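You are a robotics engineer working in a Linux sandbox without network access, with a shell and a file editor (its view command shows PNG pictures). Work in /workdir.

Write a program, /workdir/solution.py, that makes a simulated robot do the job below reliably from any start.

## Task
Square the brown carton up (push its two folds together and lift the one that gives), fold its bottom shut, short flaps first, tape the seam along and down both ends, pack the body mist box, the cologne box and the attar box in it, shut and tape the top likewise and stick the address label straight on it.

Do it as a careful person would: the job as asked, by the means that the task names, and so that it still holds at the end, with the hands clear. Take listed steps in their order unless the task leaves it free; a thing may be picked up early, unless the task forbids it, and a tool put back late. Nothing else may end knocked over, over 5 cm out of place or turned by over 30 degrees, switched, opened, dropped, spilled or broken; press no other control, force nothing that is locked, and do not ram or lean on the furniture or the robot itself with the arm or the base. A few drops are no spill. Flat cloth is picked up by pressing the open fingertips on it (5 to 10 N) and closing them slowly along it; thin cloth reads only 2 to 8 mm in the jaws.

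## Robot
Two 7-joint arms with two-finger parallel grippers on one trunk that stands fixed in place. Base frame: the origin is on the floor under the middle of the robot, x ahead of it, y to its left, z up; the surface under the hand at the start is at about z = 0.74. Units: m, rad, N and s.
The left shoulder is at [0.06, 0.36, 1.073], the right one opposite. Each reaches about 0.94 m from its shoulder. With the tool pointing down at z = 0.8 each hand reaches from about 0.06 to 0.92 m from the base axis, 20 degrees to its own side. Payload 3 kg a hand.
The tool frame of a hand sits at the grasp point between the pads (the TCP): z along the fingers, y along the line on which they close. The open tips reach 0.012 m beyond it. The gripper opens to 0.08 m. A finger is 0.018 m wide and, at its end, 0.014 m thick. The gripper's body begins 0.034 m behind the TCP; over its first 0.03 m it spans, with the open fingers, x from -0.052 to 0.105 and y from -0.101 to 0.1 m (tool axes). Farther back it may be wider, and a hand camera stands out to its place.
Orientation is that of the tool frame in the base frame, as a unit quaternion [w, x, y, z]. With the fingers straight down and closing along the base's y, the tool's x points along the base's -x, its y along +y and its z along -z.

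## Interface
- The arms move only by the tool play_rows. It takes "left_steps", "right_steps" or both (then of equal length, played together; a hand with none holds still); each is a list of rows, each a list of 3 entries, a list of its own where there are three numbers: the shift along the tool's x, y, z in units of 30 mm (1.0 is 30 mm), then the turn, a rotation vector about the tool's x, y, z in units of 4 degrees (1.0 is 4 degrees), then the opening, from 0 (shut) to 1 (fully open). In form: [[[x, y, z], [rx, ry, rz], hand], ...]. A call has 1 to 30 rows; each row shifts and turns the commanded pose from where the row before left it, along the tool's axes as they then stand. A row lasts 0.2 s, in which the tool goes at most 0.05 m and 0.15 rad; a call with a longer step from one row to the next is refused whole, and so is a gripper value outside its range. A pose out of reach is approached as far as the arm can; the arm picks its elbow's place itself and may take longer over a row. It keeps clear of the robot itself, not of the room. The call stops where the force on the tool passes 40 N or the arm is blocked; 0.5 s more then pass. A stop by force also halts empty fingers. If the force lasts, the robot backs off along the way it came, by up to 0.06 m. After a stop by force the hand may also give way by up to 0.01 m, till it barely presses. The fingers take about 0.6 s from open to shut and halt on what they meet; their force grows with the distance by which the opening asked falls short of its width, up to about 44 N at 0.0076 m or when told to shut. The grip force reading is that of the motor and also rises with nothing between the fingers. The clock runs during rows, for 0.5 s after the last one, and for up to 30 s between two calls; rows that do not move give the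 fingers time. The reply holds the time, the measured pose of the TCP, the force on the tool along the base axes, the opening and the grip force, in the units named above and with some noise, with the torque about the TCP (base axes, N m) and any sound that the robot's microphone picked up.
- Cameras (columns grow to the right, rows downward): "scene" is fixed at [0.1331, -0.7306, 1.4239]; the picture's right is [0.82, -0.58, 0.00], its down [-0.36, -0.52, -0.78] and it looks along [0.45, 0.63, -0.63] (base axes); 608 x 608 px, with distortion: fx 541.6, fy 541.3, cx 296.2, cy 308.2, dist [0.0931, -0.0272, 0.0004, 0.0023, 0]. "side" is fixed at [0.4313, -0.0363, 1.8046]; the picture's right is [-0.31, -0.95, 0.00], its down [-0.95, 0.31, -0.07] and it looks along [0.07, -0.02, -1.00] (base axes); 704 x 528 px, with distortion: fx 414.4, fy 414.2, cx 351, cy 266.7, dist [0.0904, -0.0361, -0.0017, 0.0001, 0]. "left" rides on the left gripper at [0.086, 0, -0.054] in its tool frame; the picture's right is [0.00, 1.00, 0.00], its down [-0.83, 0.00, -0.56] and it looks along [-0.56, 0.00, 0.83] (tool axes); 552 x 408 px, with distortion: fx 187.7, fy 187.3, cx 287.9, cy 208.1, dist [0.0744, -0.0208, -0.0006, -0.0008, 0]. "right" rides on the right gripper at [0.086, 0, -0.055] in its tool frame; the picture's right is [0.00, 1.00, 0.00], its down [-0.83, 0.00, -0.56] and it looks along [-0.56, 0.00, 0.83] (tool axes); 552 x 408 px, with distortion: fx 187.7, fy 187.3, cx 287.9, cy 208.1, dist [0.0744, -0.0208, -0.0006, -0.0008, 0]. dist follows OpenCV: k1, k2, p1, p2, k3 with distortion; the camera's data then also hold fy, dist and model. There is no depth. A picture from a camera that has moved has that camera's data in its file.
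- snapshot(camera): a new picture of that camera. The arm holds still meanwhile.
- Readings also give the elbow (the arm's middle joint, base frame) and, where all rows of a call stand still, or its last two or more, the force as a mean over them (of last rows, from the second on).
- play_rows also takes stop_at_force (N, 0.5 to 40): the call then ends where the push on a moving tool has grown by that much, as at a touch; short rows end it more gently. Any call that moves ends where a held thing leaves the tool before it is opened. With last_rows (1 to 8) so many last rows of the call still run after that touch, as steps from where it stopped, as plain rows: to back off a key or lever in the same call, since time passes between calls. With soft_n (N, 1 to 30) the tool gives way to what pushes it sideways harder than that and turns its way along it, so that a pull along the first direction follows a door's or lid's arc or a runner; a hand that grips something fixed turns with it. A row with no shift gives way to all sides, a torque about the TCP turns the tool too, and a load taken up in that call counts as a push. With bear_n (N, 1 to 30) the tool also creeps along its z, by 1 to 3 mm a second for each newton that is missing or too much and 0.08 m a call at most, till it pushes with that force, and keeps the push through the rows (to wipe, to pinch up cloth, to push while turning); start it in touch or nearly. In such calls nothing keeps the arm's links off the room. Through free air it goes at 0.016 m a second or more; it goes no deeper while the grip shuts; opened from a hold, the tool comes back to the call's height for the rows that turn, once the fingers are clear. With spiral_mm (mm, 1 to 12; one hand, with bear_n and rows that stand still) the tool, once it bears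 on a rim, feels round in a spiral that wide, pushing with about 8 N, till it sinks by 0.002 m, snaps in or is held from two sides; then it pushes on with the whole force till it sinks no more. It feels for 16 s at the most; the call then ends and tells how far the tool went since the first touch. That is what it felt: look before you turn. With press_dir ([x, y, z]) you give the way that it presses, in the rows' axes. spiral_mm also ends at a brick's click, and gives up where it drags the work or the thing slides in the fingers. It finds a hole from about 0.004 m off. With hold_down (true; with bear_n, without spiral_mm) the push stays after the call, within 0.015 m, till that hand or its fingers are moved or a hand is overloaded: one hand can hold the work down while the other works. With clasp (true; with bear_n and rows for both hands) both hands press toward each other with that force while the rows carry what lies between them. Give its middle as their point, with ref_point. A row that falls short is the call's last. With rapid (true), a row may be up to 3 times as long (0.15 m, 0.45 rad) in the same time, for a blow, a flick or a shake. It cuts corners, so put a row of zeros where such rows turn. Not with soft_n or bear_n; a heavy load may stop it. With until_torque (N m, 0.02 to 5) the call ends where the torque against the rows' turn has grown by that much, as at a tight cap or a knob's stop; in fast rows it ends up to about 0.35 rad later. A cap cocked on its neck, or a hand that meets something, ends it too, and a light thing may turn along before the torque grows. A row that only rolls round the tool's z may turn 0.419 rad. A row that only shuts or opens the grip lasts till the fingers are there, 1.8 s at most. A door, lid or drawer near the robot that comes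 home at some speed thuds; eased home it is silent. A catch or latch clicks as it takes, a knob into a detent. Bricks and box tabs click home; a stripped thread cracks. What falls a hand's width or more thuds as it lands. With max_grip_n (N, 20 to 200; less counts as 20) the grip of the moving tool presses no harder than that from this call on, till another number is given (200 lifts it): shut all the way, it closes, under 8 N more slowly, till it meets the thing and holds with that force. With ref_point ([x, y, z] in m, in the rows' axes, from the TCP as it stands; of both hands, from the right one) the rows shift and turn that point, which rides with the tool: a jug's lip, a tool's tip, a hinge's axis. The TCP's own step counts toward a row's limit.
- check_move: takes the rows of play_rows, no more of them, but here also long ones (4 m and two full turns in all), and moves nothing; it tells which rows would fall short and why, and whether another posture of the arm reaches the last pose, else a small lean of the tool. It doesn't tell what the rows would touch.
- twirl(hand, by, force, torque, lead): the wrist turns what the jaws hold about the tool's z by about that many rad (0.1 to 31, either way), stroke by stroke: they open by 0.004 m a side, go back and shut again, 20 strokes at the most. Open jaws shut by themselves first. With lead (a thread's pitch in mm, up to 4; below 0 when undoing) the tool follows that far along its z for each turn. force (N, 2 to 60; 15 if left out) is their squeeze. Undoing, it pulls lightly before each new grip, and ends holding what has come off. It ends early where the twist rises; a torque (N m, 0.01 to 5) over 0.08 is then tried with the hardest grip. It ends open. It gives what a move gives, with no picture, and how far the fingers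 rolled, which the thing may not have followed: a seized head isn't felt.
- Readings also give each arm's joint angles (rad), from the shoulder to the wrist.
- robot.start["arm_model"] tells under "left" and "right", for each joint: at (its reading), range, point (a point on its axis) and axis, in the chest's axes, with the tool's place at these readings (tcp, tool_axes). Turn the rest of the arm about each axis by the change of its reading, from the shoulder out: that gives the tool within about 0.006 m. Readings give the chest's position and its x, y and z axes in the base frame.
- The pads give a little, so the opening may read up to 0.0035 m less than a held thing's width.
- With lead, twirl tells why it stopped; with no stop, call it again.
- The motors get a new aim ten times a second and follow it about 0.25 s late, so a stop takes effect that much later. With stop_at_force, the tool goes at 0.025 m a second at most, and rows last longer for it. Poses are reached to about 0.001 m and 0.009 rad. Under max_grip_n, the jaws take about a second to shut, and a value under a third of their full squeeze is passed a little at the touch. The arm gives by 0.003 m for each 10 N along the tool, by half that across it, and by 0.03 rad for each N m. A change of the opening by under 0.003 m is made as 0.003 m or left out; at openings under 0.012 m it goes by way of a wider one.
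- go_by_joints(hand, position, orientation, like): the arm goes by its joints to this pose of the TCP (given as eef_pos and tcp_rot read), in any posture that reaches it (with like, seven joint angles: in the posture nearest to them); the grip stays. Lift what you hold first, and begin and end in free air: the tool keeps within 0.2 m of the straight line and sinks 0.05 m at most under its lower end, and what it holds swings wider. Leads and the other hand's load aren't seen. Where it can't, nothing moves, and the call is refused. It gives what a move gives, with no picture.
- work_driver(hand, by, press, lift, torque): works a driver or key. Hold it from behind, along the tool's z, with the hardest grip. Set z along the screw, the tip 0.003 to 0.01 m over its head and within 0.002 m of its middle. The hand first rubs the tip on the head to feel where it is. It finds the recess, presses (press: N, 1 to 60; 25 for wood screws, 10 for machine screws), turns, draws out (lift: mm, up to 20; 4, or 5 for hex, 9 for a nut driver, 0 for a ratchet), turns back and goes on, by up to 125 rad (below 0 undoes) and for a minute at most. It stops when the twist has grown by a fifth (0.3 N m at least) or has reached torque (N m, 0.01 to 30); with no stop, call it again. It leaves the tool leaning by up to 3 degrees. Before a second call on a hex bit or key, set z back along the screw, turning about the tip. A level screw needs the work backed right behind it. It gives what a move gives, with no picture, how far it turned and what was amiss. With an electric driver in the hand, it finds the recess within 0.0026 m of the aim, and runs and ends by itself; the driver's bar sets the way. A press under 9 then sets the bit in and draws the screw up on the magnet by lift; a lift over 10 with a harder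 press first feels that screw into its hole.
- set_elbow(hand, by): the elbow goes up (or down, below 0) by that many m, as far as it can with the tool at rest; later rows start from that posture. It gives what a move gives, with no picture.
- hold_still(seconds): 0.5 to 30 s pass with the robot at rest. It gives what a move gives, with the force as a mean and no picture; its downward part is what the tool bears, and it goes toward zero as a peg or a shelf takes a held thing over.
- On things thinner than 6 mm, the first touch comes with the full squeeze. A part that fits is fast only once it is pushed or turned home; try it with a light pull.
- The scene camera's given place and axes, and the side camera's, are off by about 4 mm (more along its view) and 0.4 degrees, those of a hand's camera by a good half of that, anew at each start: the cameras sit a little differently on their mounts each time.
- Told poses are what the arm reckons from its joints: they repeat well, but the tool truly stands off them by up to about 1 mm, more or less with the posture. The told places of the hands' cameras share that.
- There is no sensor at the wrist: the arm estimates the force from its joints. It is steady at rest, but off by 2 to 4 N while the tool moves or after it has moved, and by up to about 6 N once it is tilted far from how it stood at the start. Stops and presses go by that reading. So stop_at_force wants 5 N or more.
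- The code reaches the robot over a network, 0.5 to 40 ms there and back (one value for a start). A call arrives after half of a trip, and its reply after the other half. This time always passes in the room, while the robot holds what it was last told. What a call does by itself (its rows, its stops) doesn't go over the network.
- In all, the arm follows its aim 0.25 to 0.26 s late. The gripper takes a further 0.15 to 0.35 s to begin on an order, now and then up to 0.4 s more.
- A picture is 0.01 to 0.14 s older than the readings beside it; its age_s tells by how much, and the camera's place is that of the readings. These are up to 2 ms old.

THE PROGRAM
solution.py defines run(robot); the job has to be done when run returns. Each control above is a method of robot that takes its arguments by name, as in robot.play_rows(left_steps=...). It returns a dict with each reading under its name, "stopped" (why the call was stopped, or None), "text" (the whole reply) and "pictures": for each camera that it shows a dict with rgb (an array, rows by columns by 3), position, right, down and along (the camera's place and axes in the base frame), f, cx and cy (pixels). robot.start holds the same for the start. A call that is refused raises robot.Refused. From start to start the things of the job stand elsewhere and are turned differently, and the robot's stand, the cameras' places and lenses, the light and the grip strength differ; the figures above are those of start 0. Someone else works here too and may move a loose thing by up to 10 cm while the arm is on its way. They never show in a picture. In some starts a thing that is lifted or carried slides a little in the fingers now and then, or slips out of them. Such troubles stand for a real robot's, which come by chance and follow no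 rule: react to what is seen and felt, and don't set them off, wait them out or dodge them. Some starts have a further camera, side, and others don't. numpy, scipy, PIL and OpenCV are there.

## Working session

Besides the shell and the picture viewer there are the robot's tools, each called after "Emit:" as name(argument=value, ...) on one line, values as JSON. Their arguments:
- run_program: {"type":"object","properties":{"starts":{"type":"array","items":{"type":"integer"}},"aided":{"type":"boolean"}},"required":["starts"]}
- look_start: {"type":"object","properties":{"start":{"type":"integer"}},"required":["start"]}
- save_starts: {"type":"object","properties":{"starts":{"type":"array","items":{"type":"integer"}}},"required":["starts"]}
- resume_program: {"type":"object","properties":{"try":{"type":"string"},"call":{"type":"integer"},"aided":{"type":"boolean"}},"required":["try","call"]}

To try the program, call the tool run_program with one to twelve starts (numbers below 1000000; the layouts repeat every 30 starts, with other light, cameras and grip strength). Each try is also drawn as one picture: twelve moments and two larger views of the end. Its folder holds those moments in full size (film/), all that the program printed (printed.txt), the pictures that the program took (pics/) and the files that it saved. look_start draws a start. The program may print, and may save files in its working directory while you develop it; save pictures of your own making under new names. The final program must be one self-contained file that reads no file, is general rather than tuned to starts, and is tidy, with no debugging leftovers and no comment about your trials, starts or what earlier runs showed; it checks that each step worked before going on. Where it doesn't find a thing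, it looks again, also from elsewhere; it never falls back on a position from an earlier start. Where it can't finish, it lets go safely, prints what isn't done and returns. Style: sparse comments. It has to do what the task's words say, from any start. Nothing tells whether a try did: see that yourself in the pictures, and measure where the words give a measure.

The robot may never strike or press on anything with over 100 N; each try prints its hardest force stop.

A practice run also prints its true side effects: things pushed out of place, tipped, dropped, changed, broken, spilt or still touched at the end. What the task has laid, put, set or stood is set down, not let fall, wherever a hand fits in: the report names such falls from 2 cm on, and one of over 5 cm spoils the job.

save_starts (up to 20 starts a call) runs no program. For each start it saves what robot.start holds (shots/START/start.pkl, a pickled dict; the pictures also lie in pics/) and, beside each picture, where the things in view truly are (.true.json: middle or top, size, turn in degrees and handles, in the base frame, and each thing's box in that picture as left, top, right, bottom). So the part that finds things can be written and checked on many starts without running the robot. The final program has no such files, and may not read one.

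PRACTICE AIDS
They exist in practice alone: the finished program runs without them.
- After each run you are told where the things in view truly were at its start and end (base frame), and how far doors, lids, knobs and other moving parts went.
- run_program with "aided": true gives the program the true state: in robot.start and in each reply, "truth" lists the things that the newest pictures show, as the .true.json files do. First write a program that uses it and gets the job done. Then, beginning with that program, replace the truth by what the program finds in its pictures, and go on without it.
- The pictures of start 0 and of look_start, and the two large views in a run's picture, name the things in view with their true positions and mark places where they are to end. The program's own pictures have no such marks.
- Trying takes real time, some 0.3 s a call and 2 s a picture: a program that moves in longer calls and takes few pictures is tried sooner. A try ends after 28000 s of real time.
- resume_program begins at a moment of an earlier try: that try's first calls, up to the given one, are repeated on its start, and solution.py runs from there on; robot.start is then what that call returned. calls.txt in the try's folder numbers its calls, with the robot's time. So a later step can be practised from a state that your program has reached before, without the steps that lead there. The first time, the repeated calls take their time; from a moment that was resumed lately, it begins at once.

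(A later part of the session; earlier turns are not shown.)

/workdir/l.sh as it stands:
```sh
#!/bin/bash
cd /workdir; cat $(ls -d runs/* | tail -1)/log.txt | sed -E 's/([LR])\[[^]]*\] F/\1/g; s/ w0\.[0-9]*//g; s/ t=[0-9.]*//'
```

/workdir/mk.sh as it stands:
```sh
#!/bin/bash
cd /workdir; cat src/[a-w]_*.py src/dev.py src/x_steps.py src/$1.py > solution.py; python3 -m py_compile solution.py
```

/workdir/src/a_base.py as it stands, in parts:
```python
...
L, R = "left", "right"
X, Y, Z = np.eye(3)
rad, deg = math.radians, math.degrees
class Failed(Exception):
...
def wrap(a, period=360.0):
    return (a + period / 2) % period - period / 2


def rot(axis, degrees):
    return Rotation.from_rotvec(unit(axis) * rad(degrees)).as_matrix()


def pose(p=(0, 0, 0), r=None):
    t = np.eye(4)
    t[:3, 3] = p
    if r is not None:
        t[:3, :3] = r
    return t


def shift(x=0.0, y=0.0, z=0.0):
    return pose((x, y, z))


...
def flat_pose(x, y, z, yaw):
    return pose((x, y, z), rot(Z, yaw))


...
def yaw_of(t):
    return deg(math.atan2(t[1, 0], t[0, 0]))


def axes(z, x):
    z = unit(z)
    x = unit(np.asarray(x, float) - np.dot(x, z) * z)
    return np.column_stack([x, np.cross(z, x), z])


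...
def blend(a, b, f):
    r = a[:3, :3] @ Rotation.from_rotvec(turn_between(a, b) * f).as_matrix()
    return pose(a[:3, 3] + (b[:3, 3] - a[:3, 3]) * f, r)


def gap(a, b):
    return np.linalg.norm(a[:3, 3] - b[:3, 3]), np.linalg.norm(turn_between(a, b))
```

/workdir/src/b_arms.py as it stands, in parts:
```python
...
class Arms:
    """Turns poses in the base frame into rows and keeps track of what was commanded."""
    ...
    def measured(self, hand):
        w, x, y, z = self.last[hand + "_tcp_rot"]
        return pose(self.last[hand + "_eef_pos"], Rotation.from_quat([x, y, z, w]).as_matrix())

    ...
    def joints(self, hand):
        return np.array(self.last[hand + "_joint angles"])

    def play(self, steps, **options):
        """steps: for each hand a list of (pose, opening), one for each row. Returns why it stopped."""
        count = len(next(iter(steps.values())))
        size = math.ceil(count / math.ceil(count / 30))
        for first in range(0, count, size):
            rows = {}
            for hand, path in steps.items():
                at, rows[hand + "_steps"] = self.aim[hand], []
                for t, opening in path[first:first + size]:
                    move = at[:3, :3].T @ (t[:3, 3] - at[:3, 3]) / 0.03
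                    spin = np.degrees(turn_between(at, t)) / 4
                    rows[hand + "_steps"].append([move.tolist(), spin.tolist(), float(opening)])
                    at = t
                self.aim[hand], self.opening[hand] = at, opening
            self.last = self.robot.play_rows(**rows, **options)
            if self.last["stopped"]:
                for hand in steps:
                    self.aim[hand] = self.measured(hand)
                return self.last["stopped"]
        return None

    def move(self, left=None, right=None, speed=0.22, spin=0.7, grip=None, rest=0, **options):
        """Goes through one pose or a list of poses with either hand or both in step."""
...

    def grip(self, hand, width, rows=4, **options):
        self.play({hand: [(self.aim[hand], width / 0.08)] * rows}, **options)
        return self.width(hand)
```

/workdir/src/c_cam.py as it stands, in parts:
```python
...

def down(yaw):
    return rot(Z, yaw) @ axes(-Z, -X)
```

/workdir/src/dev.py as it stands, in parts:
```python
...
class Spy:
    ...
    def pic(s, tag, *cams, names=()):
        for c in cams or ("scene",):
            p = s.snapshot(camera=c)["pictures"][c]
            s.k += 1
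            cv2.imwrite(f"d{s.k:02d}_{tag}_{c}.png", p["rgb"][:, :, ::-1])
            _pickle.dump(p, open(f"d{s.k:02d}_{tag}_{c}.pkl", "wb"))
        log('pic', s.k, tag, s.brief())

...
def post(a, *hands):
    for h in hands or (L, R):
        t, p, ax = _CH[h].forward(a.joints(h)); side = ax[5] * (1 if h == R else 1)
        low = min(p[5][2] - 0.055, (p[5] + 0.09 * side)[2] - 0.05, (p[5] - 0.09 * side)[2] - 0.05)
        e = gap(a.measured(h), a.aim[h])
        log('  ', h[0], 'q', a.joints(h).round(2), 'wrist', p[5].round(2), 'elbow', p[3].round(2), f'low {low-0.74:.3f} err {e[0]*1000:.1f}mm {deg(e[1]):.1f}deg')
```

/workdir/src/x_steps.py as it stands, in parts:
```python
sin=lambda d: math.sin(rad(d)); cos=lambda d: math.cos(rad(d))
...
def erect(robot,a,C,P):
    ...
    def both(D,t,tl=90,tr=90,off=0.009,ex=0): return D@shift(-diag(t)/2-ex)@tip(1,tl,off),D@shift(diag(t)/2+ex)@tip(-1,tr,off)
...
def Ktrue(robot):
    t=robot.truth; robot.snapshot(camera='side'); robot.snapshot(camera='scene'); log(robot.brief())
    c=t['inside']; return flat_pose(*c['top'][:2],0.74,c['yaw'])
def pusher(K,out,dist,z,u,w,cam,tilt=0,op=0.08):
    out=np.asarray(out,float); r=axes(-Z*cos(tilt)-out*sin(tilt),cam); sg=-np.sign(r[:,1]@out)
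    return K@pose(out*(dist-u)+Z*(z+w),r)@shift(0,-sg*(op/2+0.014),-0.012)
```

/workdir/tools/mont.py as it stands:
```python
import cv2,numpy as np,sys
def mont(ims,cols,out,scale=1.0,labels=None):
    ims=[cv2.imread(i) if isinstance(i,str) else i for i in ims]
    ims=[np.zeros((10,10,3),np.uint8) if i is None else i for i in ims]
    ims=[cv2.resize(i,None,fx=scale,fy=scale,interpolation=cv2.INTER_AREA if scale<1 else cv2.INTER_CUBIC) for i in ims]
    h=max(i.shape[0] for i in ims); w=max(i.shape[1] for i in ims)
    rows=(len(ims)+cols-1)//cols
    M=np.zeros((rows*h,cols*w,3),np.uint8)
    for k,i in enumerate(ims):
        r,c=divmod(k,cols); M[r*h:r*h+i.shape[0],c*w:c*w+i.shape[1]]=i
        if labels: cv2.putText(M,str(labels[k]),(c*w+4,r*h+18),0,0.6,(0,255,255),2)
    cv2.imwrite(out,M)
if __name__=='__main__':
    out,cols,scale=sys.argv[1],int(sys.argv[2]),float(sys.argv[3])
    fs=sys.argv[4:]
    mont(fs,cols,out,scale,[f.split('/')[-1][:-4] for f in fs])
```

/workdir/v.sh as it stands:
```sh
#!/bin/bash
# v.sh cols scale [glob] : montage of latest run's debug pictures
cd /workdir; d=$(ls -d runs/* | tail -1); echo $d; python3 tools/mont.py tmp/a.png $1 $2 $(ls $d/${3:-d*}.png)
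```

```bash
cd /workdir && cat src/dev.py src/x_steps.py src/x1.py tools/lib.py
```

```text
# ---- DEV
import time as _time, pickle as _pickle
np.set_printoptions(precision=4, suppress=True, linewidth=200)
_LOG = open("log.txt", "w")
def log(*a):
    print(*a, file=_LOG); _LOG.flush()
class Spy:
    def __init__(s, robot):
        s._r = robot; s.start = robot.start; s.Refused = robot.Refused; s.n = 0; s.truth = {}; s.fresh=set(); s.take(robot.start); s.k = 0; s.brief()
    def take(s, r):
        if r.get("truth"):
            s.fresh=set()
            for t in r["truth"]:
                s.truth[t["name"].replace("brown carton ", "")] = t; s.fresh.add(t["name"].replace("brown carton ", ""))
    def __getattr__(s, name):
        f = getattr(s._r, name)
        def g(**kw):
            s.n += 1
            try:
                r = f(**kw)
            except s.Refused as e:
                log(f"#{s.n} {name} REFUSED {e}"); raise
            s.take(r)
            if "clock" in r:
                extra = [l for l in r["text"].split("\n") if not l.startswith(("left_", "right_", "chest", "clock", "left joints", "right joints", "stops so far"))]
                extra = [e[:110] for e in extra]
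                hs = [h for h in (L, R) if h + "_steps" in kw or kw.get("hand") == h] or [L, R]
                log(f"#{s.n} t={r['clock']}", *[f"{h[0].upper()}{r[h+'_eef_pos']} F{r[h+'_wrist_force']} w{r[h+'_grip_width']}".replace(", ", ",") for h in hs], *extra, s.brief())
            return r
        return g
    seen = {}
    def brief(s):
        out = []
        for n in sorted(s.fresh, key=lambda n: n.split()[1:2] + [n]):
            t = s.truth[n]
            if "now" in t: k, v = "".join(w[0] for w in n.split()[:2]), f"{abs(t['now']) if t['now']==0 else t['now']:.0f}"
            else: k, v = n.replace("brown ", "").replace("red tape ", "").replace("address ", "")[:6], f"{t.get('centre', t.get('top'))}y{t.get('yaw'):.0f}t{t.get('tilt')}".replace(" ", "")
            if k in ("bw", "lw", "inside"):
                if k == "inside" or "right wall" in s.fresh: continue
                k, v = "rw", (v if k == "lw" else str(180 - int(v)))
            if n in ("label feeder", "carton leaflet"): k = n[-6:]
            if k in s.seen and s.seen[k] != v: out.append(f"{k}={v}")
            s.seen[k] = v
        return "| " + " ".join(out) if out else ""
    def state(s, tag="", names=()):
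        t = s.truth
        out = [f"== {tag} #{s.n}"]
        for n in ("brown carton", "inside") + tuple(names):
            if n in s.fresh: out.append(f"{n[:9]} {t[n].get('centre', t[n].get('top'))} y{t[n].get('yaw')} t{t[n].get('tilt')}")
        out.append(" ".join("".join(w[0] for w in n.split()[:2]) + f"={t[n]['now']:.0f}" for n in sorted(s.fresh, key=lambda n: n.split()[1:2] + [n]) if "now" in t[n]))
        log(*out)
    def pic(s, tag, *cams, names=()):
        for c in cams or ("scene",):
            p = s.snapshot(camera=c)["pictures"][c]
            s.k += 1
            cv2.imwrite(f"d{s.k:02d}_{tag}_{c}.png", p["rgb"][:, :, ::-1])
            _pickle.dump(p, open(f"d{s.k:02d}_{tag}_{c}.pkl", "wb"))
        log('pic', s.k, tag, s.brief())

_MODEL = {'left': {'at': [0.16179, 0.18134, 0.08465, 1.92492, -0.0178, 1.03568, 0.25395], 'range': [[-2.86234, 2.86234], [-1.72788, 1.72788], [-2.86234, 2.86234], [0.10472, 3.03687], [-2.86234, 2.86234], [-0.57596, 3.12414], [-3.64774, 2.07694]], 'point': [[0.06, 0.36, 0.0], [0.06, 0.36, 0.0], [0.1162, 0.3508, 0.3108], [0.1949, 0.3309, 0.296], [0.5557, 0.2387, 0.1713], [0.5557, 0.2387, 0.1713], [0.641, 0.2166, 0.0643]], 'axis': [[0.0, 0.0, -1.0], [0.1611, 0.9869, 0.0], [-0.1779, 0.029, -0.9836], [0.2425, 0.97, -0.0152], [-0.8328, 0.2162, 0.5096], [0.2513, 0.9679, 0.0001], [-0.0003, 0.0, 1.0]], 'slides': [False, False, False, False, False, False, False], 'tcp': [0.641, 0.2166, -0.0357], 'tool_axes': [[-1.0, 0.0002, -0.0003], [0.0002, 1.0, 0.0], [0.0003, 0.0, -1.0]]}, 'right': {'at': [0.0932, 0.1323, 0.04625, 2.08567, -0.00768, 0.9245, 0.14329], 'range': [[-2.86234, 2.86234], [-1.72788, 1.72788], [-2.86234, 2.86234], [0.10472, 3.03687], [-2.86234, 2.86234], [-0.57596, 3.12414], [-3.64774, 2.07694]], 'point': [[0.06, -0.36,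 0.0], [0.06, -0.36, 0.0], [0.1015, -0.3561, 0.3132], [0.1825, -0.3447, 0.3024], [0.535, -0.2944, 0.1367], [0.535, -0.2944, 0.1367], [0.6221, -0.2818, 0.0296]], 'axis': [[0.0, 0.0, 1.0], [-0.093, 0.9957, 0.0], [0.1314, 0.0123, 0.9913], [-0.1385, 0.9903, 0.0061], [0.7897, 0.1141, -0.6028], [-0.1431, 0.9897, -0.0001], [-0.0007, -0.0002, -1.0]], 'slides': [False, False, False, False, False, False, False], 'tcp': [0.622, -0.2819, -0.0704], 'tool_axes': [[-1.0, -0.0003, 0.0007], [-0.0003, 1.0, -0.0002], [-0.0007, -0.0002, -1.0]]}}
_CH = {h: Chain(_MODEL[h], vec(0, 0, 1.073)) for h in (L, R)}
def post(a, *hands):
    for h in hands or (L, R):
        t, p, ax = _CH[h].forward(a.joints(h)); side = ax[5] * (1 if h == R else 1)
        low = min(p[5][2] - 0.055, (p[5] + 0.09 * side)[2] - 0.05, (p[5] - 0.09 * side)[2] - 0.05)
        e = gap(a.measured(h), a.aim[h])
        log('  ', h[0], 'q', a.joints(h).round(2), 'wrist', p[5].round(2), 'elbow', p[3].round(2), f'low {low-0.74:.3f} err {e[0]*1000:.1f}mm {deg(e[1]):.1f}deg')
sin=lambda d: math.sin(rad(d)); cos=lambda d: math.cos(rad(d))
def diag(t): return math.sqrt(0.2**2+0.14**2+2*0.2*0.14*cos(t))
def tip(sign,tl,off=0.009): return pose((0,0,0),axes([sign*sin(tl),0,-cos(tl)],[sign*cos(tl),0,sin(tl)]))@shift(-off,0,-0.012)
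def erect(robot,a,C,P):
    lp=lambda x,z,tl=8: C@shift(x,0,z)@tip(1,tl)
    rp=lambda x,z,tl=20: C@shift(x,0,z)@tip(-1,tl)
    a.move(lp(-0.11,0.15),rp(0.25,0.15),grip={L:0.05,R:0.05})
    a.move(lp(-0.11,0.02),rp(0.25,0.02),speed=0.1)
    a.move(lp(-0.11,0.0035),rp(0.25,0.0085),speed=0.02,rest=2)
    a.move(lp(-0.096,0.0035),rp(0.235,0.0085),speed=0.02,rest=2)
    a.move(None,[rp(0.1+0.135*cos(t),0.004+0.14*sin(t)) for t in (5,10,15,20,25)],speed=0.04,rest=2)
    A=apply(C,(-0.096,0,0.0035)); B=apply(C,(0.1+0.135*cos(25),0,0.004+0.14*sin(25)))
    sl=deg(math.asin(unit(B-A)[2]))
    D0=pose((A+B)/2,C[:3,:3]@rot(Y,-sl))
    def both(D,t,tl=90,tr=90,off=0.009,ex=0): return D@shift(-diag(t)/2-ex)@tip(1,tl,off),D@shift(diag(t)/2+ex)@tip(-1,tr,off)
    D1=flat_pose(*P,0.74+0.22,-90)
    st=[both(blend(D0,D1,f),25+65*f,(8-sl)*(1-f)+90*f,(20+sl)*(1-f)+90*f) for f in np.linspace(0,1,11)[1:]]
    a.move(*zip(*st),speed=0.08,spin=0.5,rest=2)
    a.move(*both(D1,134),speed=0.05,rest=2)
    a.move(*zip(*[both(D1@turn(X,-r),134) for r in range(10,91,10)]),speed=0.08,spin=0.5,rest=2)
    D2=flat_pose(*P,0.74+0.1225,-90)@turn(X,-90)
    a.move(*both(D2,134),speed=0.04,rest=2)
    a.move(*both(D2,60),speed=0.04,rest=2)
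    a.move(*[shift(z=0.16)@t for t in both(D2,60,ex=0.02)])
def Ktrue(robot):
    t=robot.truth; robot.snapshot(camera='side'); robot.snapshot(camera='scene'); log(robot.brief())
    c=t['inside']; return flat_pose(*c['top'][:2],0.74,c['yaw'])
def pusher(K,out,dist,z,u,w,cam,tilt=0,op=0.08):
    out=np.asarray(out,float); r=axes(-Z*cos(tilt)-out*sin(tilt),cam); sg=-np.sign(r[:,1]@out)
    return K@pose(out*(dist-u)+Z*(z+w),r)@shift(0,-sg*(op/2+0.014),-0.012)
def run(robot):
    robot=Spy(robot); a=Arms(robot); robot.snapshot(camera='scene')
    erect(robot,a,flat_pose(0.358,-0.123,0.74,-92.3),(0.36,-0.02)); K=Ktrue(robot); post(a)
    sh=lambda u,w: (pusher(K,-X,0.102,0.168,u,w,-Y),pusher(K,X,0.102,0.168,u,w,-Y))
    a.move(*sh(-0.03,0.11),grip={L:0.08,R:0.08}); post(a)
    for u,w in ((-0.02,0.045),(0.028,0.032),(0.028,0.0),(0.024,-0.024)): a.move(*sh(u,w),speed=0.04,rest=2)
    robot.pic('short'); post(a)
    a.move(*sh(0.02,0.1),speed=0.1,rest=2); K=Ktrue(robot)
    lo=lambda u,w: (pusher(K,-Y,0.072,0.1715,u,w,X,20),pusher(K,Y,0.072,0.1715,u,w,X,20))
    a.move(*lo(-0.05,0.1)); post(a); robot.pic('pre')
    for u,w in ((-0.02,0.045),(0.028,0.032),(0.028,0.01),(0.028,0.002)): a.move(*lo(u,w),speed=0.04,rest=2)
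    robot.pic('long'); post(a)
    a.move(*lo(0.0,0.08),speed=0.1,rest=2); a.move(None,pose((0.5,-0.4,1.0),down(0))); K=Ktrue(robot); robot.pic('rest')
    H=lambda w: K@pose((0.02,0,0.1735+0.012+w),axes(-Z,X))
    a.move(H(0.07),grip={L:0.06})
    for w in (0.02,0.005,0.002,0,-0.002,-0.004,-0.006): a.move(H(w),speed=0.03,rest=2)
    robot.pic('hold'); post(a)
    a.last=robot.hold_still(seconds=20)
import glob,pickle,sys
sys.path.insert(0,'/workdir/tools')
from mont import mont
exec(''.join(open(f).read() for f in sorted(glob.glob('/workdir/src/[a-w]_*.py'))))
np.set_printoptions(precision=4,suppress=True,linewidth=200)
def lastrun(): return sorted(glob.glob('/workdir/runs/*'))[-1]
def dpic(k,run=None):
    run=lastrun() if run is None else glob.glob(f'/workdir/runs/{run:03d}_*')[0]
    return Picture(pickle.load(open(glob.glob(f'{run}/d{k:02d}_*.pkl')[0],'rb')))
def gridplan(p,F,x0,x1,y0,y1,res,step):
    xs=np.arange(x0,x1,res); ys=np.arange(y1,y0,-res)
    im=np.ascontiguousarray(p.plan(F,xs,ys)[0][:,:,::-1]); im=(255*(im/255.)**0.65).astype(np.uint8)
    for x in np.arange(np.ceil(x0/step)*step,x1,step):
        for y in np.arange(np.ceil(y0/step)*step,y1,step):
            cv2.circle(im,(int(round((x-x0)/res)),int(round((y1-y)/res))),1,(0,255,0),-1)
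            cv2.putText(im,f'{y*1000:.0f}',(0,int((y1-y)/res)+4),0,0.4,(255,255,255),1)
        cv2.putText(im,f'{x*1000:.0f}',(int((x-x0)/res)-10,im.shape[0]-3),0,0.4,(255,255,255),1)
    return im
```

View /workdir/start0/pics/000_scene.png

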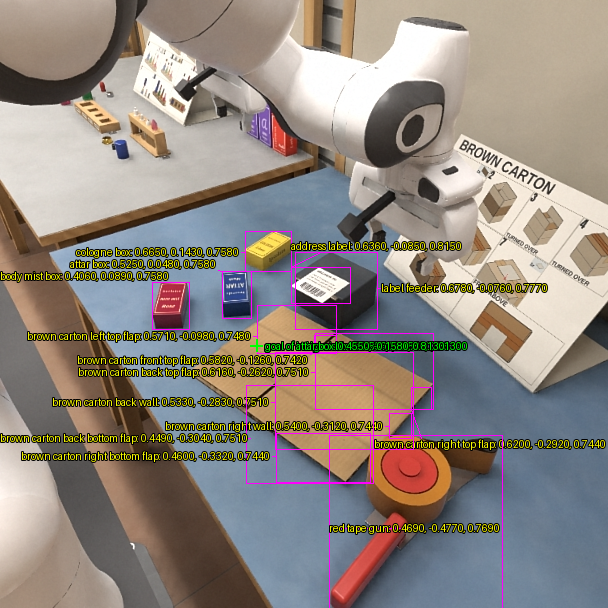

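```bash
cd /workdir && ls runs/013_start12 runs/012_start12 && cat runs/013_start12/calls.txt | head -40 && cat tools/truth.py tools/mont.py; nproc; free -g
```

```text
runs/012_start12:
calls.txt
d01_air_scene.pkl
d01_air_scene.png
d02_rolled_scene.pkl
d02_rolled_scene.png
d03_set_scene.pkl
d03_set_scene.png
d04_over_scene.pkl
d04_over_scene.png
film
film.png
log.txt
pics
printed.txt
solution.py

runs/013_start12:
calls.txt
d01_short_scene.pkl
d01_short_scene.png
d02_pre_scene.pkl
d02_pre_scene.png
d03_long_scene.pkl
d03_long_scene.png
d04_rest_scene.pkl
d04_rest_scene.png
d05_hold_scene.pkl
d05_hold_scene.png
film
film.png
log.txt
pics
printed.txt
solution.py
1 2.2 s play_rows
2 5.3 s play_rows
3 8.8 s play_rows
4 10.7 s play_rows
5 12.0 s play_rows
6 15.5 s play_rows
7 18.7 s play_rows
8 23.4 s play_rows
9 25.2 s play_rows
10 26.3 s play_rows
11 29.6 s play_rows
12 32.5 s play_rows
13 37.3 s play_rows
14 39.0 s play_rows
15 40.3 s play_rows
16 40.3 s snapshot
17 44.7 s play_rows
18 46.6 s play_rows
19 48.6 s play_rows
20 50.3 s play_rows
21 53.0 s play_rows
22 57.9 s play_rows
23 60.1 s play_rows
24 64.6 s play_rows
25 68.1 s play_rows
26 71.0 s play_rows
27 72.9 s play_rows
28 72.9 s snapshot
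29 72.9 s snapshot
30 74.2 s play_rows
31 76.9 s play_rows
32 79.2 s play_rows
33 80.8 s play_rows
34 82.1 s play_rows
35 82.1 s snapshot
36 83.1 s play_rows
37 83.1 s snapshot
38 83.1 s snapshot
39 84.0 s play_rows
40 84.0 s snapshot
import json,glob
def truth(s):
    d={}
    for f in sorted(glob.glob(f'/workdir/shots/{s}/pics/*.true.json')):
        for t in json.load(open(f))['things']:
            t=dict(t); t.pop('box',None); d[t['name']]=t
    return d
import cv2,numpy as np,sys
def mont(ims,cols,out,scale=1.0,labels=None):
    ims=[cv2.imread(i) if isinstance(i,str) else i for i in ims]
    ims=[np.zeros((10,10,3),np.uint8) if i is None else i for i in ims]
    ims=[cv2.resize(i,None,fx=scale,fy=scale,interpolation=cv2.INTER_AREA if scale<1 else cv2.INTER_CUBIC) for i in ims]
    h=max(i.shape[0] for i in ims); w=max(i.shape[1] for i in ims)
    rows=(len(ims)+cols-1)//cols
    M=np.zeros((rows*h,cols*w,3),np.uint8)
    for k,i in enumerate(ims):
        r,c=divmod(k,cols); M[r*h:r*h+i.shape[0],c*w:c*w+i.shape[1]]=i
        if labels: cv2.putText(M,str(labels[k]),(c*w+4,r*h+18),0,0.6,(0,255,255),2)
    cv2.imwrite(out,M)
if __name__=='__main__':
    out,cols,scale=sys.argv[1],int(sys.argv[2]),float(sys.argv[3])
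    fs=sys.argv[4:]
    mont(fs,cols,out,scale,[f.split('/')[-1][:-4] for f in fs])
2
               total        used        free      shared  buff/cache   available
Mem:               3           0           3           0           0           3
Swap:              0           0           0
```

```bash
cd /workdir && grep -n "reach" runs/013_start12/log.txt | head -3 | cut -c1-400
python3 - <<'E'
import re
s=open('src/b_arms.py').read()
s=s.replace('''            if self.last["stopped"]:
                for hand in steps:
                    self.aim[hand] = self.measured(hand)
                return self.last["stopped"]
        return None
''','''            why = self.last["stopped"]
            if not why and any(d > 0.02 or a > 0.15 for d, a in (gap(self.aim[h], self.measured(h)) for h in steps)):
                why = "out of reach"
            if why:
                for hand in steps:
                    self.aim[hand] = self.measured(hand)
                return why
        return None
''')
s=s.replace('''    def grip(self, hand''','''    def travel(self, left=None, right=None, **options):
        """Like move, but turns each wrist the way round that keeps it within its range."""
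        paths = {}
        for hand, goal in ((L, left), (R, right)):
            if goal is not None:
                at = self.aim[hand]
                lean, yaw = lean_and_yaw(at, SIDE[hand] * deg(self.joints(hand)[6]))
                to_lean, to_yaw = lean_and_yaw(goal, SIDE[hand] * -50)
                paths[hand] = at[:3, 3], goal[:3, 3], np.append(lean, yaw), np.append(to_lean, to_yaw)
        count = max(1, max(math.ceil(np.linalg.norm(b - a) / 30) for _, _, a, b in paths.values()))
        return self.move(**{hand: [pose(p + (q - p) * f, leaning(*(a + (b - a) * f))) for f in np.arange(1, count + 1) / count]
                            for hand, (p, q, a, b) in paths.items()}, **options)

    def grip(self, hand''')
open('src/b_arms.py','w').write(s)
s=open('src/c_cam.py').read()
s=s.replace('''

def down(yaw):
    return rot(Z, yaw) @ axes(-Z, -X)
''','')
open('src/c_cam.py','w').write(s)
s=open('src/a_base.py').read()
s=s.replace('''X, Y, Z = np.eye(3)''','''SIDE = {L: 1, R: -1}
X, Y, Z = np.eye(3)''')
s+='''

def down(yaw):
    """Fingers down; at yaw 0 the camera is on the robot's side of them."""
    return rot(Z, yaw) @ axes(-Z, -X)


def leaning(about_x, about_y, yaw):
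    return Rotation.from_rotvec(np.radians([about_x, about_y, 0])).as_matrix() @ down(yaw)


def lean_and_yaw(t, near):
    axis = np.cross(-Z, t[:3, 2])
    size = np.linalg.norm(axis)
    lean = axis[:2] / max(size, 1e-9) * deg(math.atan2(size, -t[2, 2]))
    upright = (leaning(*lean, 0) @ down(0).T).T @ t[:3, :3]
    return lean, near + wrap(yaw_of(upright) + 180 - near)
'''
open('src/a_base.py','w').write(s)
E
cat > src/x1.py <<'E'
def run(robot):
    robot=Spy(robot); a=Arms(robot); K=Ktrue(robot); post(a)
    def must(r):
        if r: raise Failed(r)
    sh=lambda u,w: (pusher(K,-X,0.102,0.168,u,w,-Y),pusher(K,X,0.102,0.168,u,w,-Y))
    must(a.move(shift(z=0.06)@a.aim[L],shift(z=0.06)@a.aim[R]))
    must(a.travel(*sh(-0.03,0.13),grip={L:0.08,R:0.08})); post(a)
    for u,w in ((-0.02,0.045),(0.028,0.032),(0.028,0.0),(0.024,-0.024)): must(a.move(*sh(u,w),speed=0.04,rest=2))
    robot.pic('short'); post(a)
    a.move(*sh(0.02,0.1),speed=0.1,rest=2); K=Ktrue(robot)
    lo=lambda u,w: (pusher(K,-Y,0.072,0.1715,u,w,X,20),pusher(K,Y,0.072,0.1715,u,w,X,20))
    must(a.move(*sh(-0.06,0.12)))
    must(a.travel(*lo(-0.09,0.12))); post(a); robot.pic('pre')
    for u,w in ((-0.02,0.045),(0.028,0.032),(0.028,0.01),(0.028,0.002)): must(a.move(*lo(u,w),speed=0.04,rest=2))
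    robot.pic('long'); post(a)
    a.move(*lo(0.0,0.08),speed=0.1,rest=2); a.travel(None,pose((0.5,-0.4,1.0),down(0))); K=Ktrue(robot); robot.pic('rest')
    a.last=robot.hold_still(seconds=20)
E
./mk.sh x1
```

```text
15:#15 t=74.2 L[0.3507,0.1585,1.0216] F[-2.4,0.9,-1.2] w0.0799 R[0.3456,-0.1989,1.0225] F[0.1,2.4,-0.6] w0.0799 left hand out of reach, approached as far as the arm can: row 1 (row 1: joint 7 at its end (1 is at the should 
21:#19 t=82.1 L[0.3626,0.062,0.9547] F[-3.2,2.3,0.3] w0.0799 R[0.3323,-0.1088,0.9506] F[0.7,-0.1,0.5] w0.0799 left hand out of reach, approached as far as the arm can: row 3 (row 3: joint 1, 7 at its end (1 is at the sho | fb=1 lb=-1 rb=0 carton=[0.287,-0.013,0.861]y-139t90 ft=-0 rw=132
25:#21 t=83.1 L[0.3594,0.079,0.9548] F[-1.8,1.7,-1.0] w0.0799 R[0.3427,-0.1415,0.9595] F[-1.2,2.0,-1.9] w0.0799 left hand out of reach, approached as far as the arm can: row 2 (row 2: joint 1, 7 at its end (1 is at the sho | carton=[0.296,-0.007,0.863]y-131t89 rw=112
```

Emit:
resume_program(try="013_start12", call=27, aided=true)

```text
start 12: the program crashed; ended at 75 s after 3 calls; force stops 0; side effects: none; picture: runs/014_start12/film.png
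truly, at the start (base frame, m): brown carton middle [0.358, -0.123, 0.742], turned -92.0 degrees; body mist box middle [0.31, 0.092, 0.758], turned -124.0 degrees; brown carton inside top [0.313, -0.121, 0.813], turned -92.0 degrees; cologne box middle [0.472, 0.125, 0.758], turned -6.0 degrees; attar box middle [0.6, 0.212, 0.758], turned 97.0 degrees; address label middle [0.556, -0.081, 0.815], turned -84.0 degrees; carton leaflet middle [0.803, -0.255, 0.873], turned -89.0 degrees; brown carton back top flap middle [0.438, -0.266, 0.751], turned to 0.0 degrees (shut 90.0, open 0.0); red tape gun middle [0.492, -0.5, 0.769], turned -6.0 degrees; label feeder middle [0.599, -0.076, 0.777], turned -84.0 degrees; brown carton back wall middle [0.352, -0.262, 0.751], turned to 178.0 degrees (shut 90.0, open 0.0); brown carton front top flap middle [0.444, -0.126, 0.742], turned to 0.0 degrees (shut 90.0, open 0.0); brown carton left top flap middle [0.441, -0.096, 0.748], turned to 0.0 degrees (shut 90.0, open 0.0); brown carton left wall middle [0.359, -0.092, 0.748], turned to 2.0 degrees (shut 90.0, open 0.0); brown carton back bottom flap middle [0.266, -0.259, 0.751], turned to 0.0 degrees (shut 90.0, open 0.0)
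truly, at the end (base frame, m): brown carton middle [0.296, 0.016, 0.861], turned -128.0 degrees; body mist box middle [0.76, 0.1, 0.758], turned -90.0 degrees; brown carton inside top [0.352, -0.028, 0.906], turned -128.0 degrees; cologne box middle [0.76, 0.199, 0.758], turned 90.0 degrees; attar box middle [0.76, 0.3, 0.758], turned 90.0 degrees; address label middle [0.556, -0.081, 0.815], turned -84.0 degrees; brown carton left bottom flap middle [0.421, 0.06, 0.944], turned to 0.0 degrees (shut 90.0, open 0.0); brown carton right bottom flap middle [0.294, -0.1, 0.944], turned to -0.0 degrees (shut 90.0, open 0.0); brown carton front bottom flap middle [0.296, 0.016, 0.948], turned to 0.1 degrees (shut 90.0, open 0.0); brown carton back bottom flap middle [0.419, -0.057, 0.948], turned to 0.0 degrees (shut 90.0, open 0.0); brown carton left wall middle [0.421, 0.06, 0.861], turned to 97.9 degrees (shut 90.0, open 0.0); brown carton right wall middle [0.295, -0.1, 0.861], turned to 97.9 degrees (shut 90.0, open 0.0); brown carton back wall middle [0.419, -0.057, 0.861], turned to 82.1 degrees (shut 90.0, open 0.0); brown carton left top flap middle [0.421, 0.06, 0.779], turned to 0.0 degrees (shut 90.0, open 0.0); brown carton right top flap middle [0.294, -0.1, 0.779], turned to -0.0 degrees (shut 90.0, open 0.0); brown carton front top flap middle [0.296, 0.016, 0.775], turned to 0.1 degrees (shut 90.0, open 0.0)
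truly, parts that move: brown carton back top flap turns from 90 (shut) to 0 (open) degrees: 0 at the start, 0 to 0 on the way, 0 at the end; brown carton back wall turns from 90 (shut) to 0 (open) degrees: 178 at the start, 45 to 178 on the way, 82.1 at the end; brown carton front top flap turns from 90 (shut) to 0 (open) degrees: 0 at the start, 0 to 0.1 on the way, 0.1 at the end; brown carton left top flap turns from 90 (shut) to 0 (open) degrees: 0 at the start, 0 to 0 on the way, 0 at the end; brown carton left wall turns from 90 (shut) to 0 (open) degrees: 2 at the start, 2 to 135 on the way, 97.9 at the end; brown carton back bottom flap turns from 90 (shut) to 0 (open) degrees: 0 at the start, 0 to 0 on the way, 0 at the end; brown carton left bottom flap turns from 90 (shut) to 0 (open) degrees: 0 at the start, 0 to 0 on the way, 0 at the end; brown carton front bottom flap turns from 90 (shut) to 0 (open) degrees: 0 at the start, 0 to 0.1 on the way, 0.1 at the end
Traceback (most recent call last):
  File "solution.py", line 373, in run
    must(a.move(shift(z=0.06)@a.aim[L],shift(z=0.06)@a.aim[R]))
    ~~~~^^^^^^^^^^^^^^^^^^^^^^^^^^^^^^^^^^^^^^^^^^^^^^^^^^^^^^^
  File "solution.py", line 371, in must
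    if r: raise Failed(r)
          ^^^^^^^^^^^^^^^
<run_path>.Failed: out of reach
```

```bash
cd /workdir && ./l.sh && ./v.sh 2 0.8
```

```text
   l q [ 2.2   0.45 -2.21  2.93  1.69  1.91  2.07] wrist [0.31 0.37 1.1 ] elbow [0.06 0.25 1.38] low 0.265 err 0.0mm 0.0deg
   r q [ 0.12 -0.27 -0.3   2.91  1.38  1.58  2.07] wrist [ 0.31 -0.41  1.1 ] elbow [ 0.05 -0.39  1.4 ] low 0.267 err 0.0mm 0.0deg
#3 L[-3.1,0.7,-0.9] R[-0.7,-0.3,-1.0] left hand out of reach, approached as far as the arm can: row 1 (row 1: joint 7 at its end (1 is at the should right hand out of reach, approached as far as the arm can: row 1 (row 1: joint 7 at its end (1 is at the shoul 
runs/014_start12ls: cannot access 'runs/014_start12/d*.png': No such file or directory
Traceback (most recent call last):
  File "/workdir/tools/mont.py", line 16, in <module>
    mont(fs,cols,out,scale,[f.split('/')[-1][:-4] for f in fs])
    ~~~~^^^^^^^^^^^^^^^^^^^^^^^^^^^^^^^^^^^^^^^^^^^^^^^^^^^^^^^
  File "/workdir/tools/mont.py", line 6, in mont
    h=max(i.shape[0] for i in ims); w=max(i.shape[1] for i in ims)
ValueError: max() iterable argument is empty
```

View /workdir/tmp/a.png

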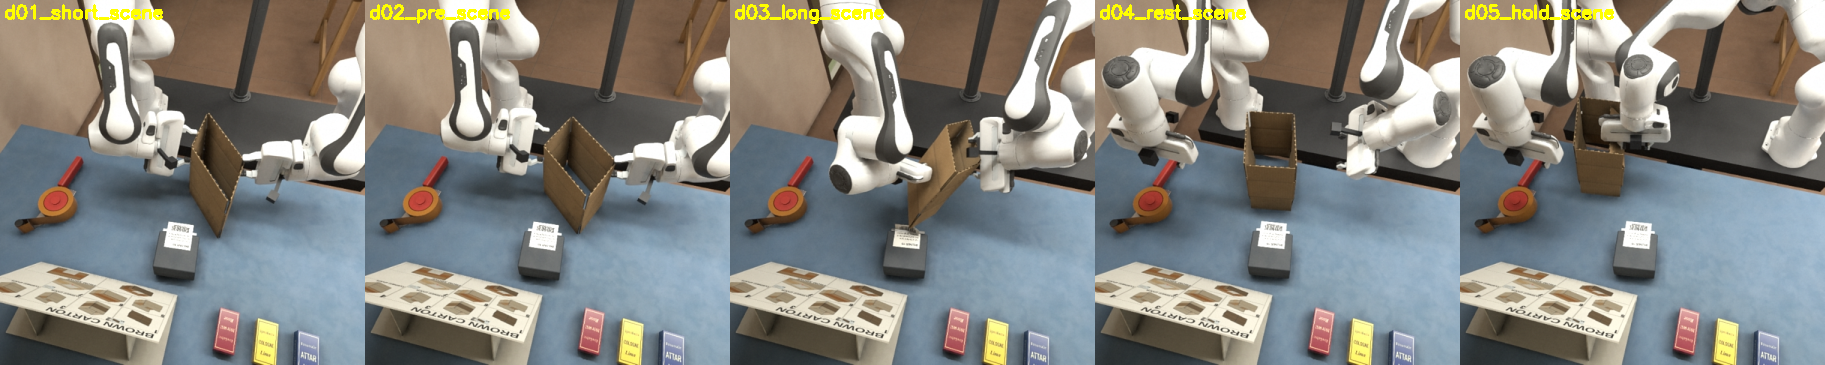

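```bash
cd /workdir && python3 - <<'E'
s=open('src/x_steps.py').read()
s=s.replace("[sign*cos(tl),0,sin(tl)]))@shift(-off,0,-0.012)","[-sign*cos(tl),0,-sin(tl)]))@shift(off,0,-0.012)")
s=s.replace("a.move(lp(-0.11,0.15),rp(0.25,0.15),grip","a.travel(lp(-0.11,0.15),rp(0.25,0.15),grip")
s=s.replace("st=[both(blend(D0,D1,f),25+65*f,(8-sl)*(1-f)+90*f,(20+sl)*(1-f)+90*f) for f in np.linspace(0,1,11)[1:]]",
 "st=[both(blend(D0,D1,min(1,1.5*f)),25+65*f,(8-sl)*(1-f)+TL*f,(20+sl)*(1-f)+TL*f) for f in np.linspace(0,1,13)[1:]]")
s=s.replace("tl=90,tr=90","tl=TL,tr=TL").replace("def erect","TL=90\ndef erect")
open('src/x_steps.py','w').write(s)
s=open('src/x1.py').read()
s=s.replace("K=Ktrue(robot); post(a)\n    def","robot.snapshot(camera='scene'); erect(robot,a,flat_pose(0.358,-0.123,0.74,-92.3),(0.38,-0.02)); K=Ktrue(robot); post(a)\n    def")
open('src/x1.py','w').write(s)
E
sed -i 's/python3 tools\/mont.py/rm -f tmp\/a.png; python3 tools\/mont.py/' v.sh; ./mk.sh x1
```

```text
(no output)
```

Emit:
resume_program(try="006_start12", call=15, aided=true)

```text
start 12: the program crashed; ended at 92 s after 26 calls; force stops 0; side effects: none; picture: runs/015_start12/film.png
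truly, at the start (base frame, m): brown carton middle [0.358, -0.123, 0.742], turned -92.0 degrees; body mist box middle [0.31, 0.092, 0.758], turned -124.0 degrees; brown carton inside top [0.313, -0.121, 0.813], turned -92.0 degrees; cologne box middle [0.472, 0.125, 0.758], turned -6.0 degrees; attar box middle [0.6, 0.212, 0.758], turned 97.0 degrees; address label middle [0.556, -0.081, 0.815], turned -84.0 degrees; carton leaflet middle [0.803, -0.255, 0.873], turned -89.0 degrees; brown carton back top flap middle [0.438, -0.266, 0.751], turned to 0.0 degrees (shut 90.0, open 0.0); red tape gun middle [0.492, -0.5, 0.769], turned -6.0 degrees; label feeder middle [0.599, -0.076, 0.777], turned -84.0 degrees; brown carton back wall middle [0.352, -0.262, 0.751], turned to 178.0 degrees (shut 90.0, open 0.0); brown carton front top flap middle [0.444, -0.126, 0.742], turned to 0.0 degrees (shut 90.0, open 0.0); brown carton left top flap middle [0.441, -0.096, 0.748], turned to 0.0 degrees (shut 90.0, open 0.0); brown carton left wall middle [0.359, -0.092, 0.748], turned to 2.0 degrees (shut 90.0, open 0.0); brown carton back bottom flap middle [0.266, -0.259, 0.751], turned to 0.0 degrees (shut 90.0, open 0.0)
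truly, at the end (base frame, m): brown carton middle [0.312, 0.013, 0.861], turned -128.0 degrees; body mist box middle [0.76, 0.1, 0.758], turned -90.0 degrees; brown carton inside top [0.368, -0.031, 0.906], turned -128.0 degrees; cologne box middle [0.76, 0.199, 0.758], turned 90.0 degrees; attar box middle [0.76, 0.3, 0.758], turned 90.0 degrees; address label middle [0.556, -0.081, 0.815], turned -84.0 degrees; brown carton front bottom flap middle [0.312, 0.013, 0.948], turned to 0.0 degrees (shut 90.0, open 0.0); brown carton back bottom flap middle [0.424, -0.076, 0.948], turned to -0.0 degrees (shut 90.0, open 0.0); brown carton back wall middle [0.424, -0.076, 0.861], turned to 90.6 degrees (shut 90.0, open 0.0); brown carton left bottom flap middle [0.409, 0.022, 0.916], turned to 78.1 degrees (shut 90.0, open 0.0); brown carton right bottom flap middle [0.327, -0.084, 0.913], turned to 81.6 degrees (shut 90.0, open 0.0); brown carton left wall middle [0.431, 0.049, 0.861], turned to 89.4 degrees (shut 90.0, open 0.0); brown carton right wall middle [0.306, -0.112, 0.861], turned to 89.4 degrees (shut 90.0, open 0.0); label feeder middle [0.599, -0.076, 0.777], turned -84.0 degrees; brown carton front top flap middle [0.312, 0.013, 0.775], turned to 0.3 degrees (shut 90.0, open 0.0); brown carton back top flap middle [0.424, -0.076, 0.775], turned to 0.2 degrees (shut 90.0, open 0.0)
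truly, parts that move: brown carton back top flap turns from 90 (shut) to 0 (open) degrees: 0 at the start, 0 to 0.3 on the way, 0.2 at the end; brown carton back wall turns from 90 (shut) to 0 (open) degrees: 178 at the start, 45 to 178 on the way, 90.6 at the end; brown carton front top flap turns from 90 (shut) to 0 (open) degrees: 0 at the start, 0 to 0.3 on the way, 0.3 at the end; brown carton left top flap turns from 90 (shut) to 0 (open) degrees: 0 at the start, 0 to 0 on the way, 0 at the end; brown carton left wall turns from 90 (shut) to 0 (open) degrees: 2 at the start, 2 to 135 on the way, 89.4 at the end; brown carton back bottom flap turns from 90 (shut) to 0 (open) degrees: 0 at the start, 0 to 0 on the way, -0 at the end; brown carton left bottom flap turns from 90 (shut) to 0 (open) degrees: 0 at the start, 0 to 149 on the way, 78.1 at the end; brown carton front bottom flap turns from 90 (shut) to 0 (open) degrees: 0 at the start, 0 to 0 on the way, 0 at the end
Traceback (most recent call last):
  File "solution.py", line 381, in run
    must(a.travel(*lo(-0.09,0.12))); post(a); robot.pic('pre')
    ~~~~^^^^^^^^^^^^^^^^^^^^^^^^^^^
  File "solution.py", line 372, in must
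    if r: raise Failed(r)
          ^^^^^^^^^^^^^^^
<run_path>.Failed: out of reach
```

```bash
cd /workdir && ./l.sh && ./v.sh 2 0.8
```

```text
#2 L[0.6,-1.3,0.2] R[-0.1,-0.1,0.1] 
#3 L[0.4,0.0,0.9] R[-2.2,0.0,3.5] | gun=[0.493,-0.5,0.77]y-5t2
#4 L[-0.5,-1.2,0.0] R[-0.3,-0.2,3.1] | gun=[0.491,-0.498,0.773]y-2t6
#5 L[-2.6,14.1,2.0] R[-0.4,-12.8,3.0] | gun=[0.493,-0.498,0.769]y-2t0
#6 R[-1.0,-13.5,2.7] | rw=25
#7 L[-3.1,4.0,-1.3] R[-1.3,-1.8,-1.1] | rw=93
#8 L[-3.0,9.9,-1.0] R[-1.0,-7.5,-1.4] | rw=135
#9 L[-3.1,9.7,-2.5] R[-0.7,-6.8,-1.4] 
#10 L[-3.0,8.5,-0.9] R[-1.8,-7.7,-1.2] 
#11 L[-1.6,1.1,-0.3] R[-0.3,0.4,-0.5] | rw=98
#12 L[-3.1,2.2,-2.5] R[-1.0,1.9,-1.7] 

   l q [-1.81  1.46  1.48  2.99  0.22  0.4  -0.3 ] wrist [0.29 0.36 1.05] elbow [0.06 0.69 1.1 ] low 0.173 err 1.7mm 0.5deg
   r q [ 0.75 -0.34 -0.93  2.86  1.31  1.4  -1.03] wrist [ 0.33 -0.41  1.1 ] elbow [ 0.06 -0.45  1.39] low 0.263 err 0.7mm 0.3deg
#15 L[-2.9,2.1,-2.5] R[-0.3,1.2,-1.6] 
#16 L[-0.3,1.1,-0.7] R[0.5,0.0,0.5] 
   l q [-1.66  0.25  2.21  2.29 -0.24  1.02  0.03] wrist [0.42 0.18 1.26] elbow [0.12 0.4  1.39] low 0.462 err 1.2mm 0.3deg
   r q [ 0.19 -1.04  0.53  2.86  0.46  1.28  1.01] wrist [ 0.18 -0.2   1.26] elbow [-0.18 -0.36  1.29] low 0.461 err 0.6mm 0.6deg
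#17 L[-0.2,-0.1,-0.1] R[-0.3,-0.2,0.3] 
#18 L[3.4,5.5,1.2] R[-4.7,-5.7,-0.3] | lb=44 rb=42 rw=90
#19 L[-2.8,-4.5,5.7] R[2.8,3.6,6.5] | lb=87 rb=86 carton=[0.317,0.02,0.861]y-128t90
#20 L[-2.3,-2.9,5.2] R[2.6,3.2,6.3] | lb=149 rb=156
pic 1 short 
   l q [-1.58 -0.18  2.23  2.44  0.27  0.6  -0.23] wrist [0.37 0.11 1.11] elbow [0.13 0.26 1.38] low 0.310 err 4.4mm 0.8deg
   r q [ 0.07 -0.43  0.86  2.92  0.6   0.59  1.03] wrist [ 0.21 -0.16  1.1 ] elbow [-0.03 -0.3   1.38] low 0.309 err 3.8mm 0.7deg
#22 L[-1.0,-0.6,-0.3] R[-0.5,0.8,0.4] | lb=78 rb=82 carton=[0.312,0.013,0.861]y-128t90 rw=89

#25 L[-0.7,-0.5,-2.3] R[-0.1,0.6,-0.8] 
#26 L[-0.3,-0.5,-0.1] R[-0.5,0.5,0.4] left hand out of reach, approached as far as the arm can: row 11 (row 11: joint 3, 4, 7 at its end (1 is at th 
runs/015_start12
```

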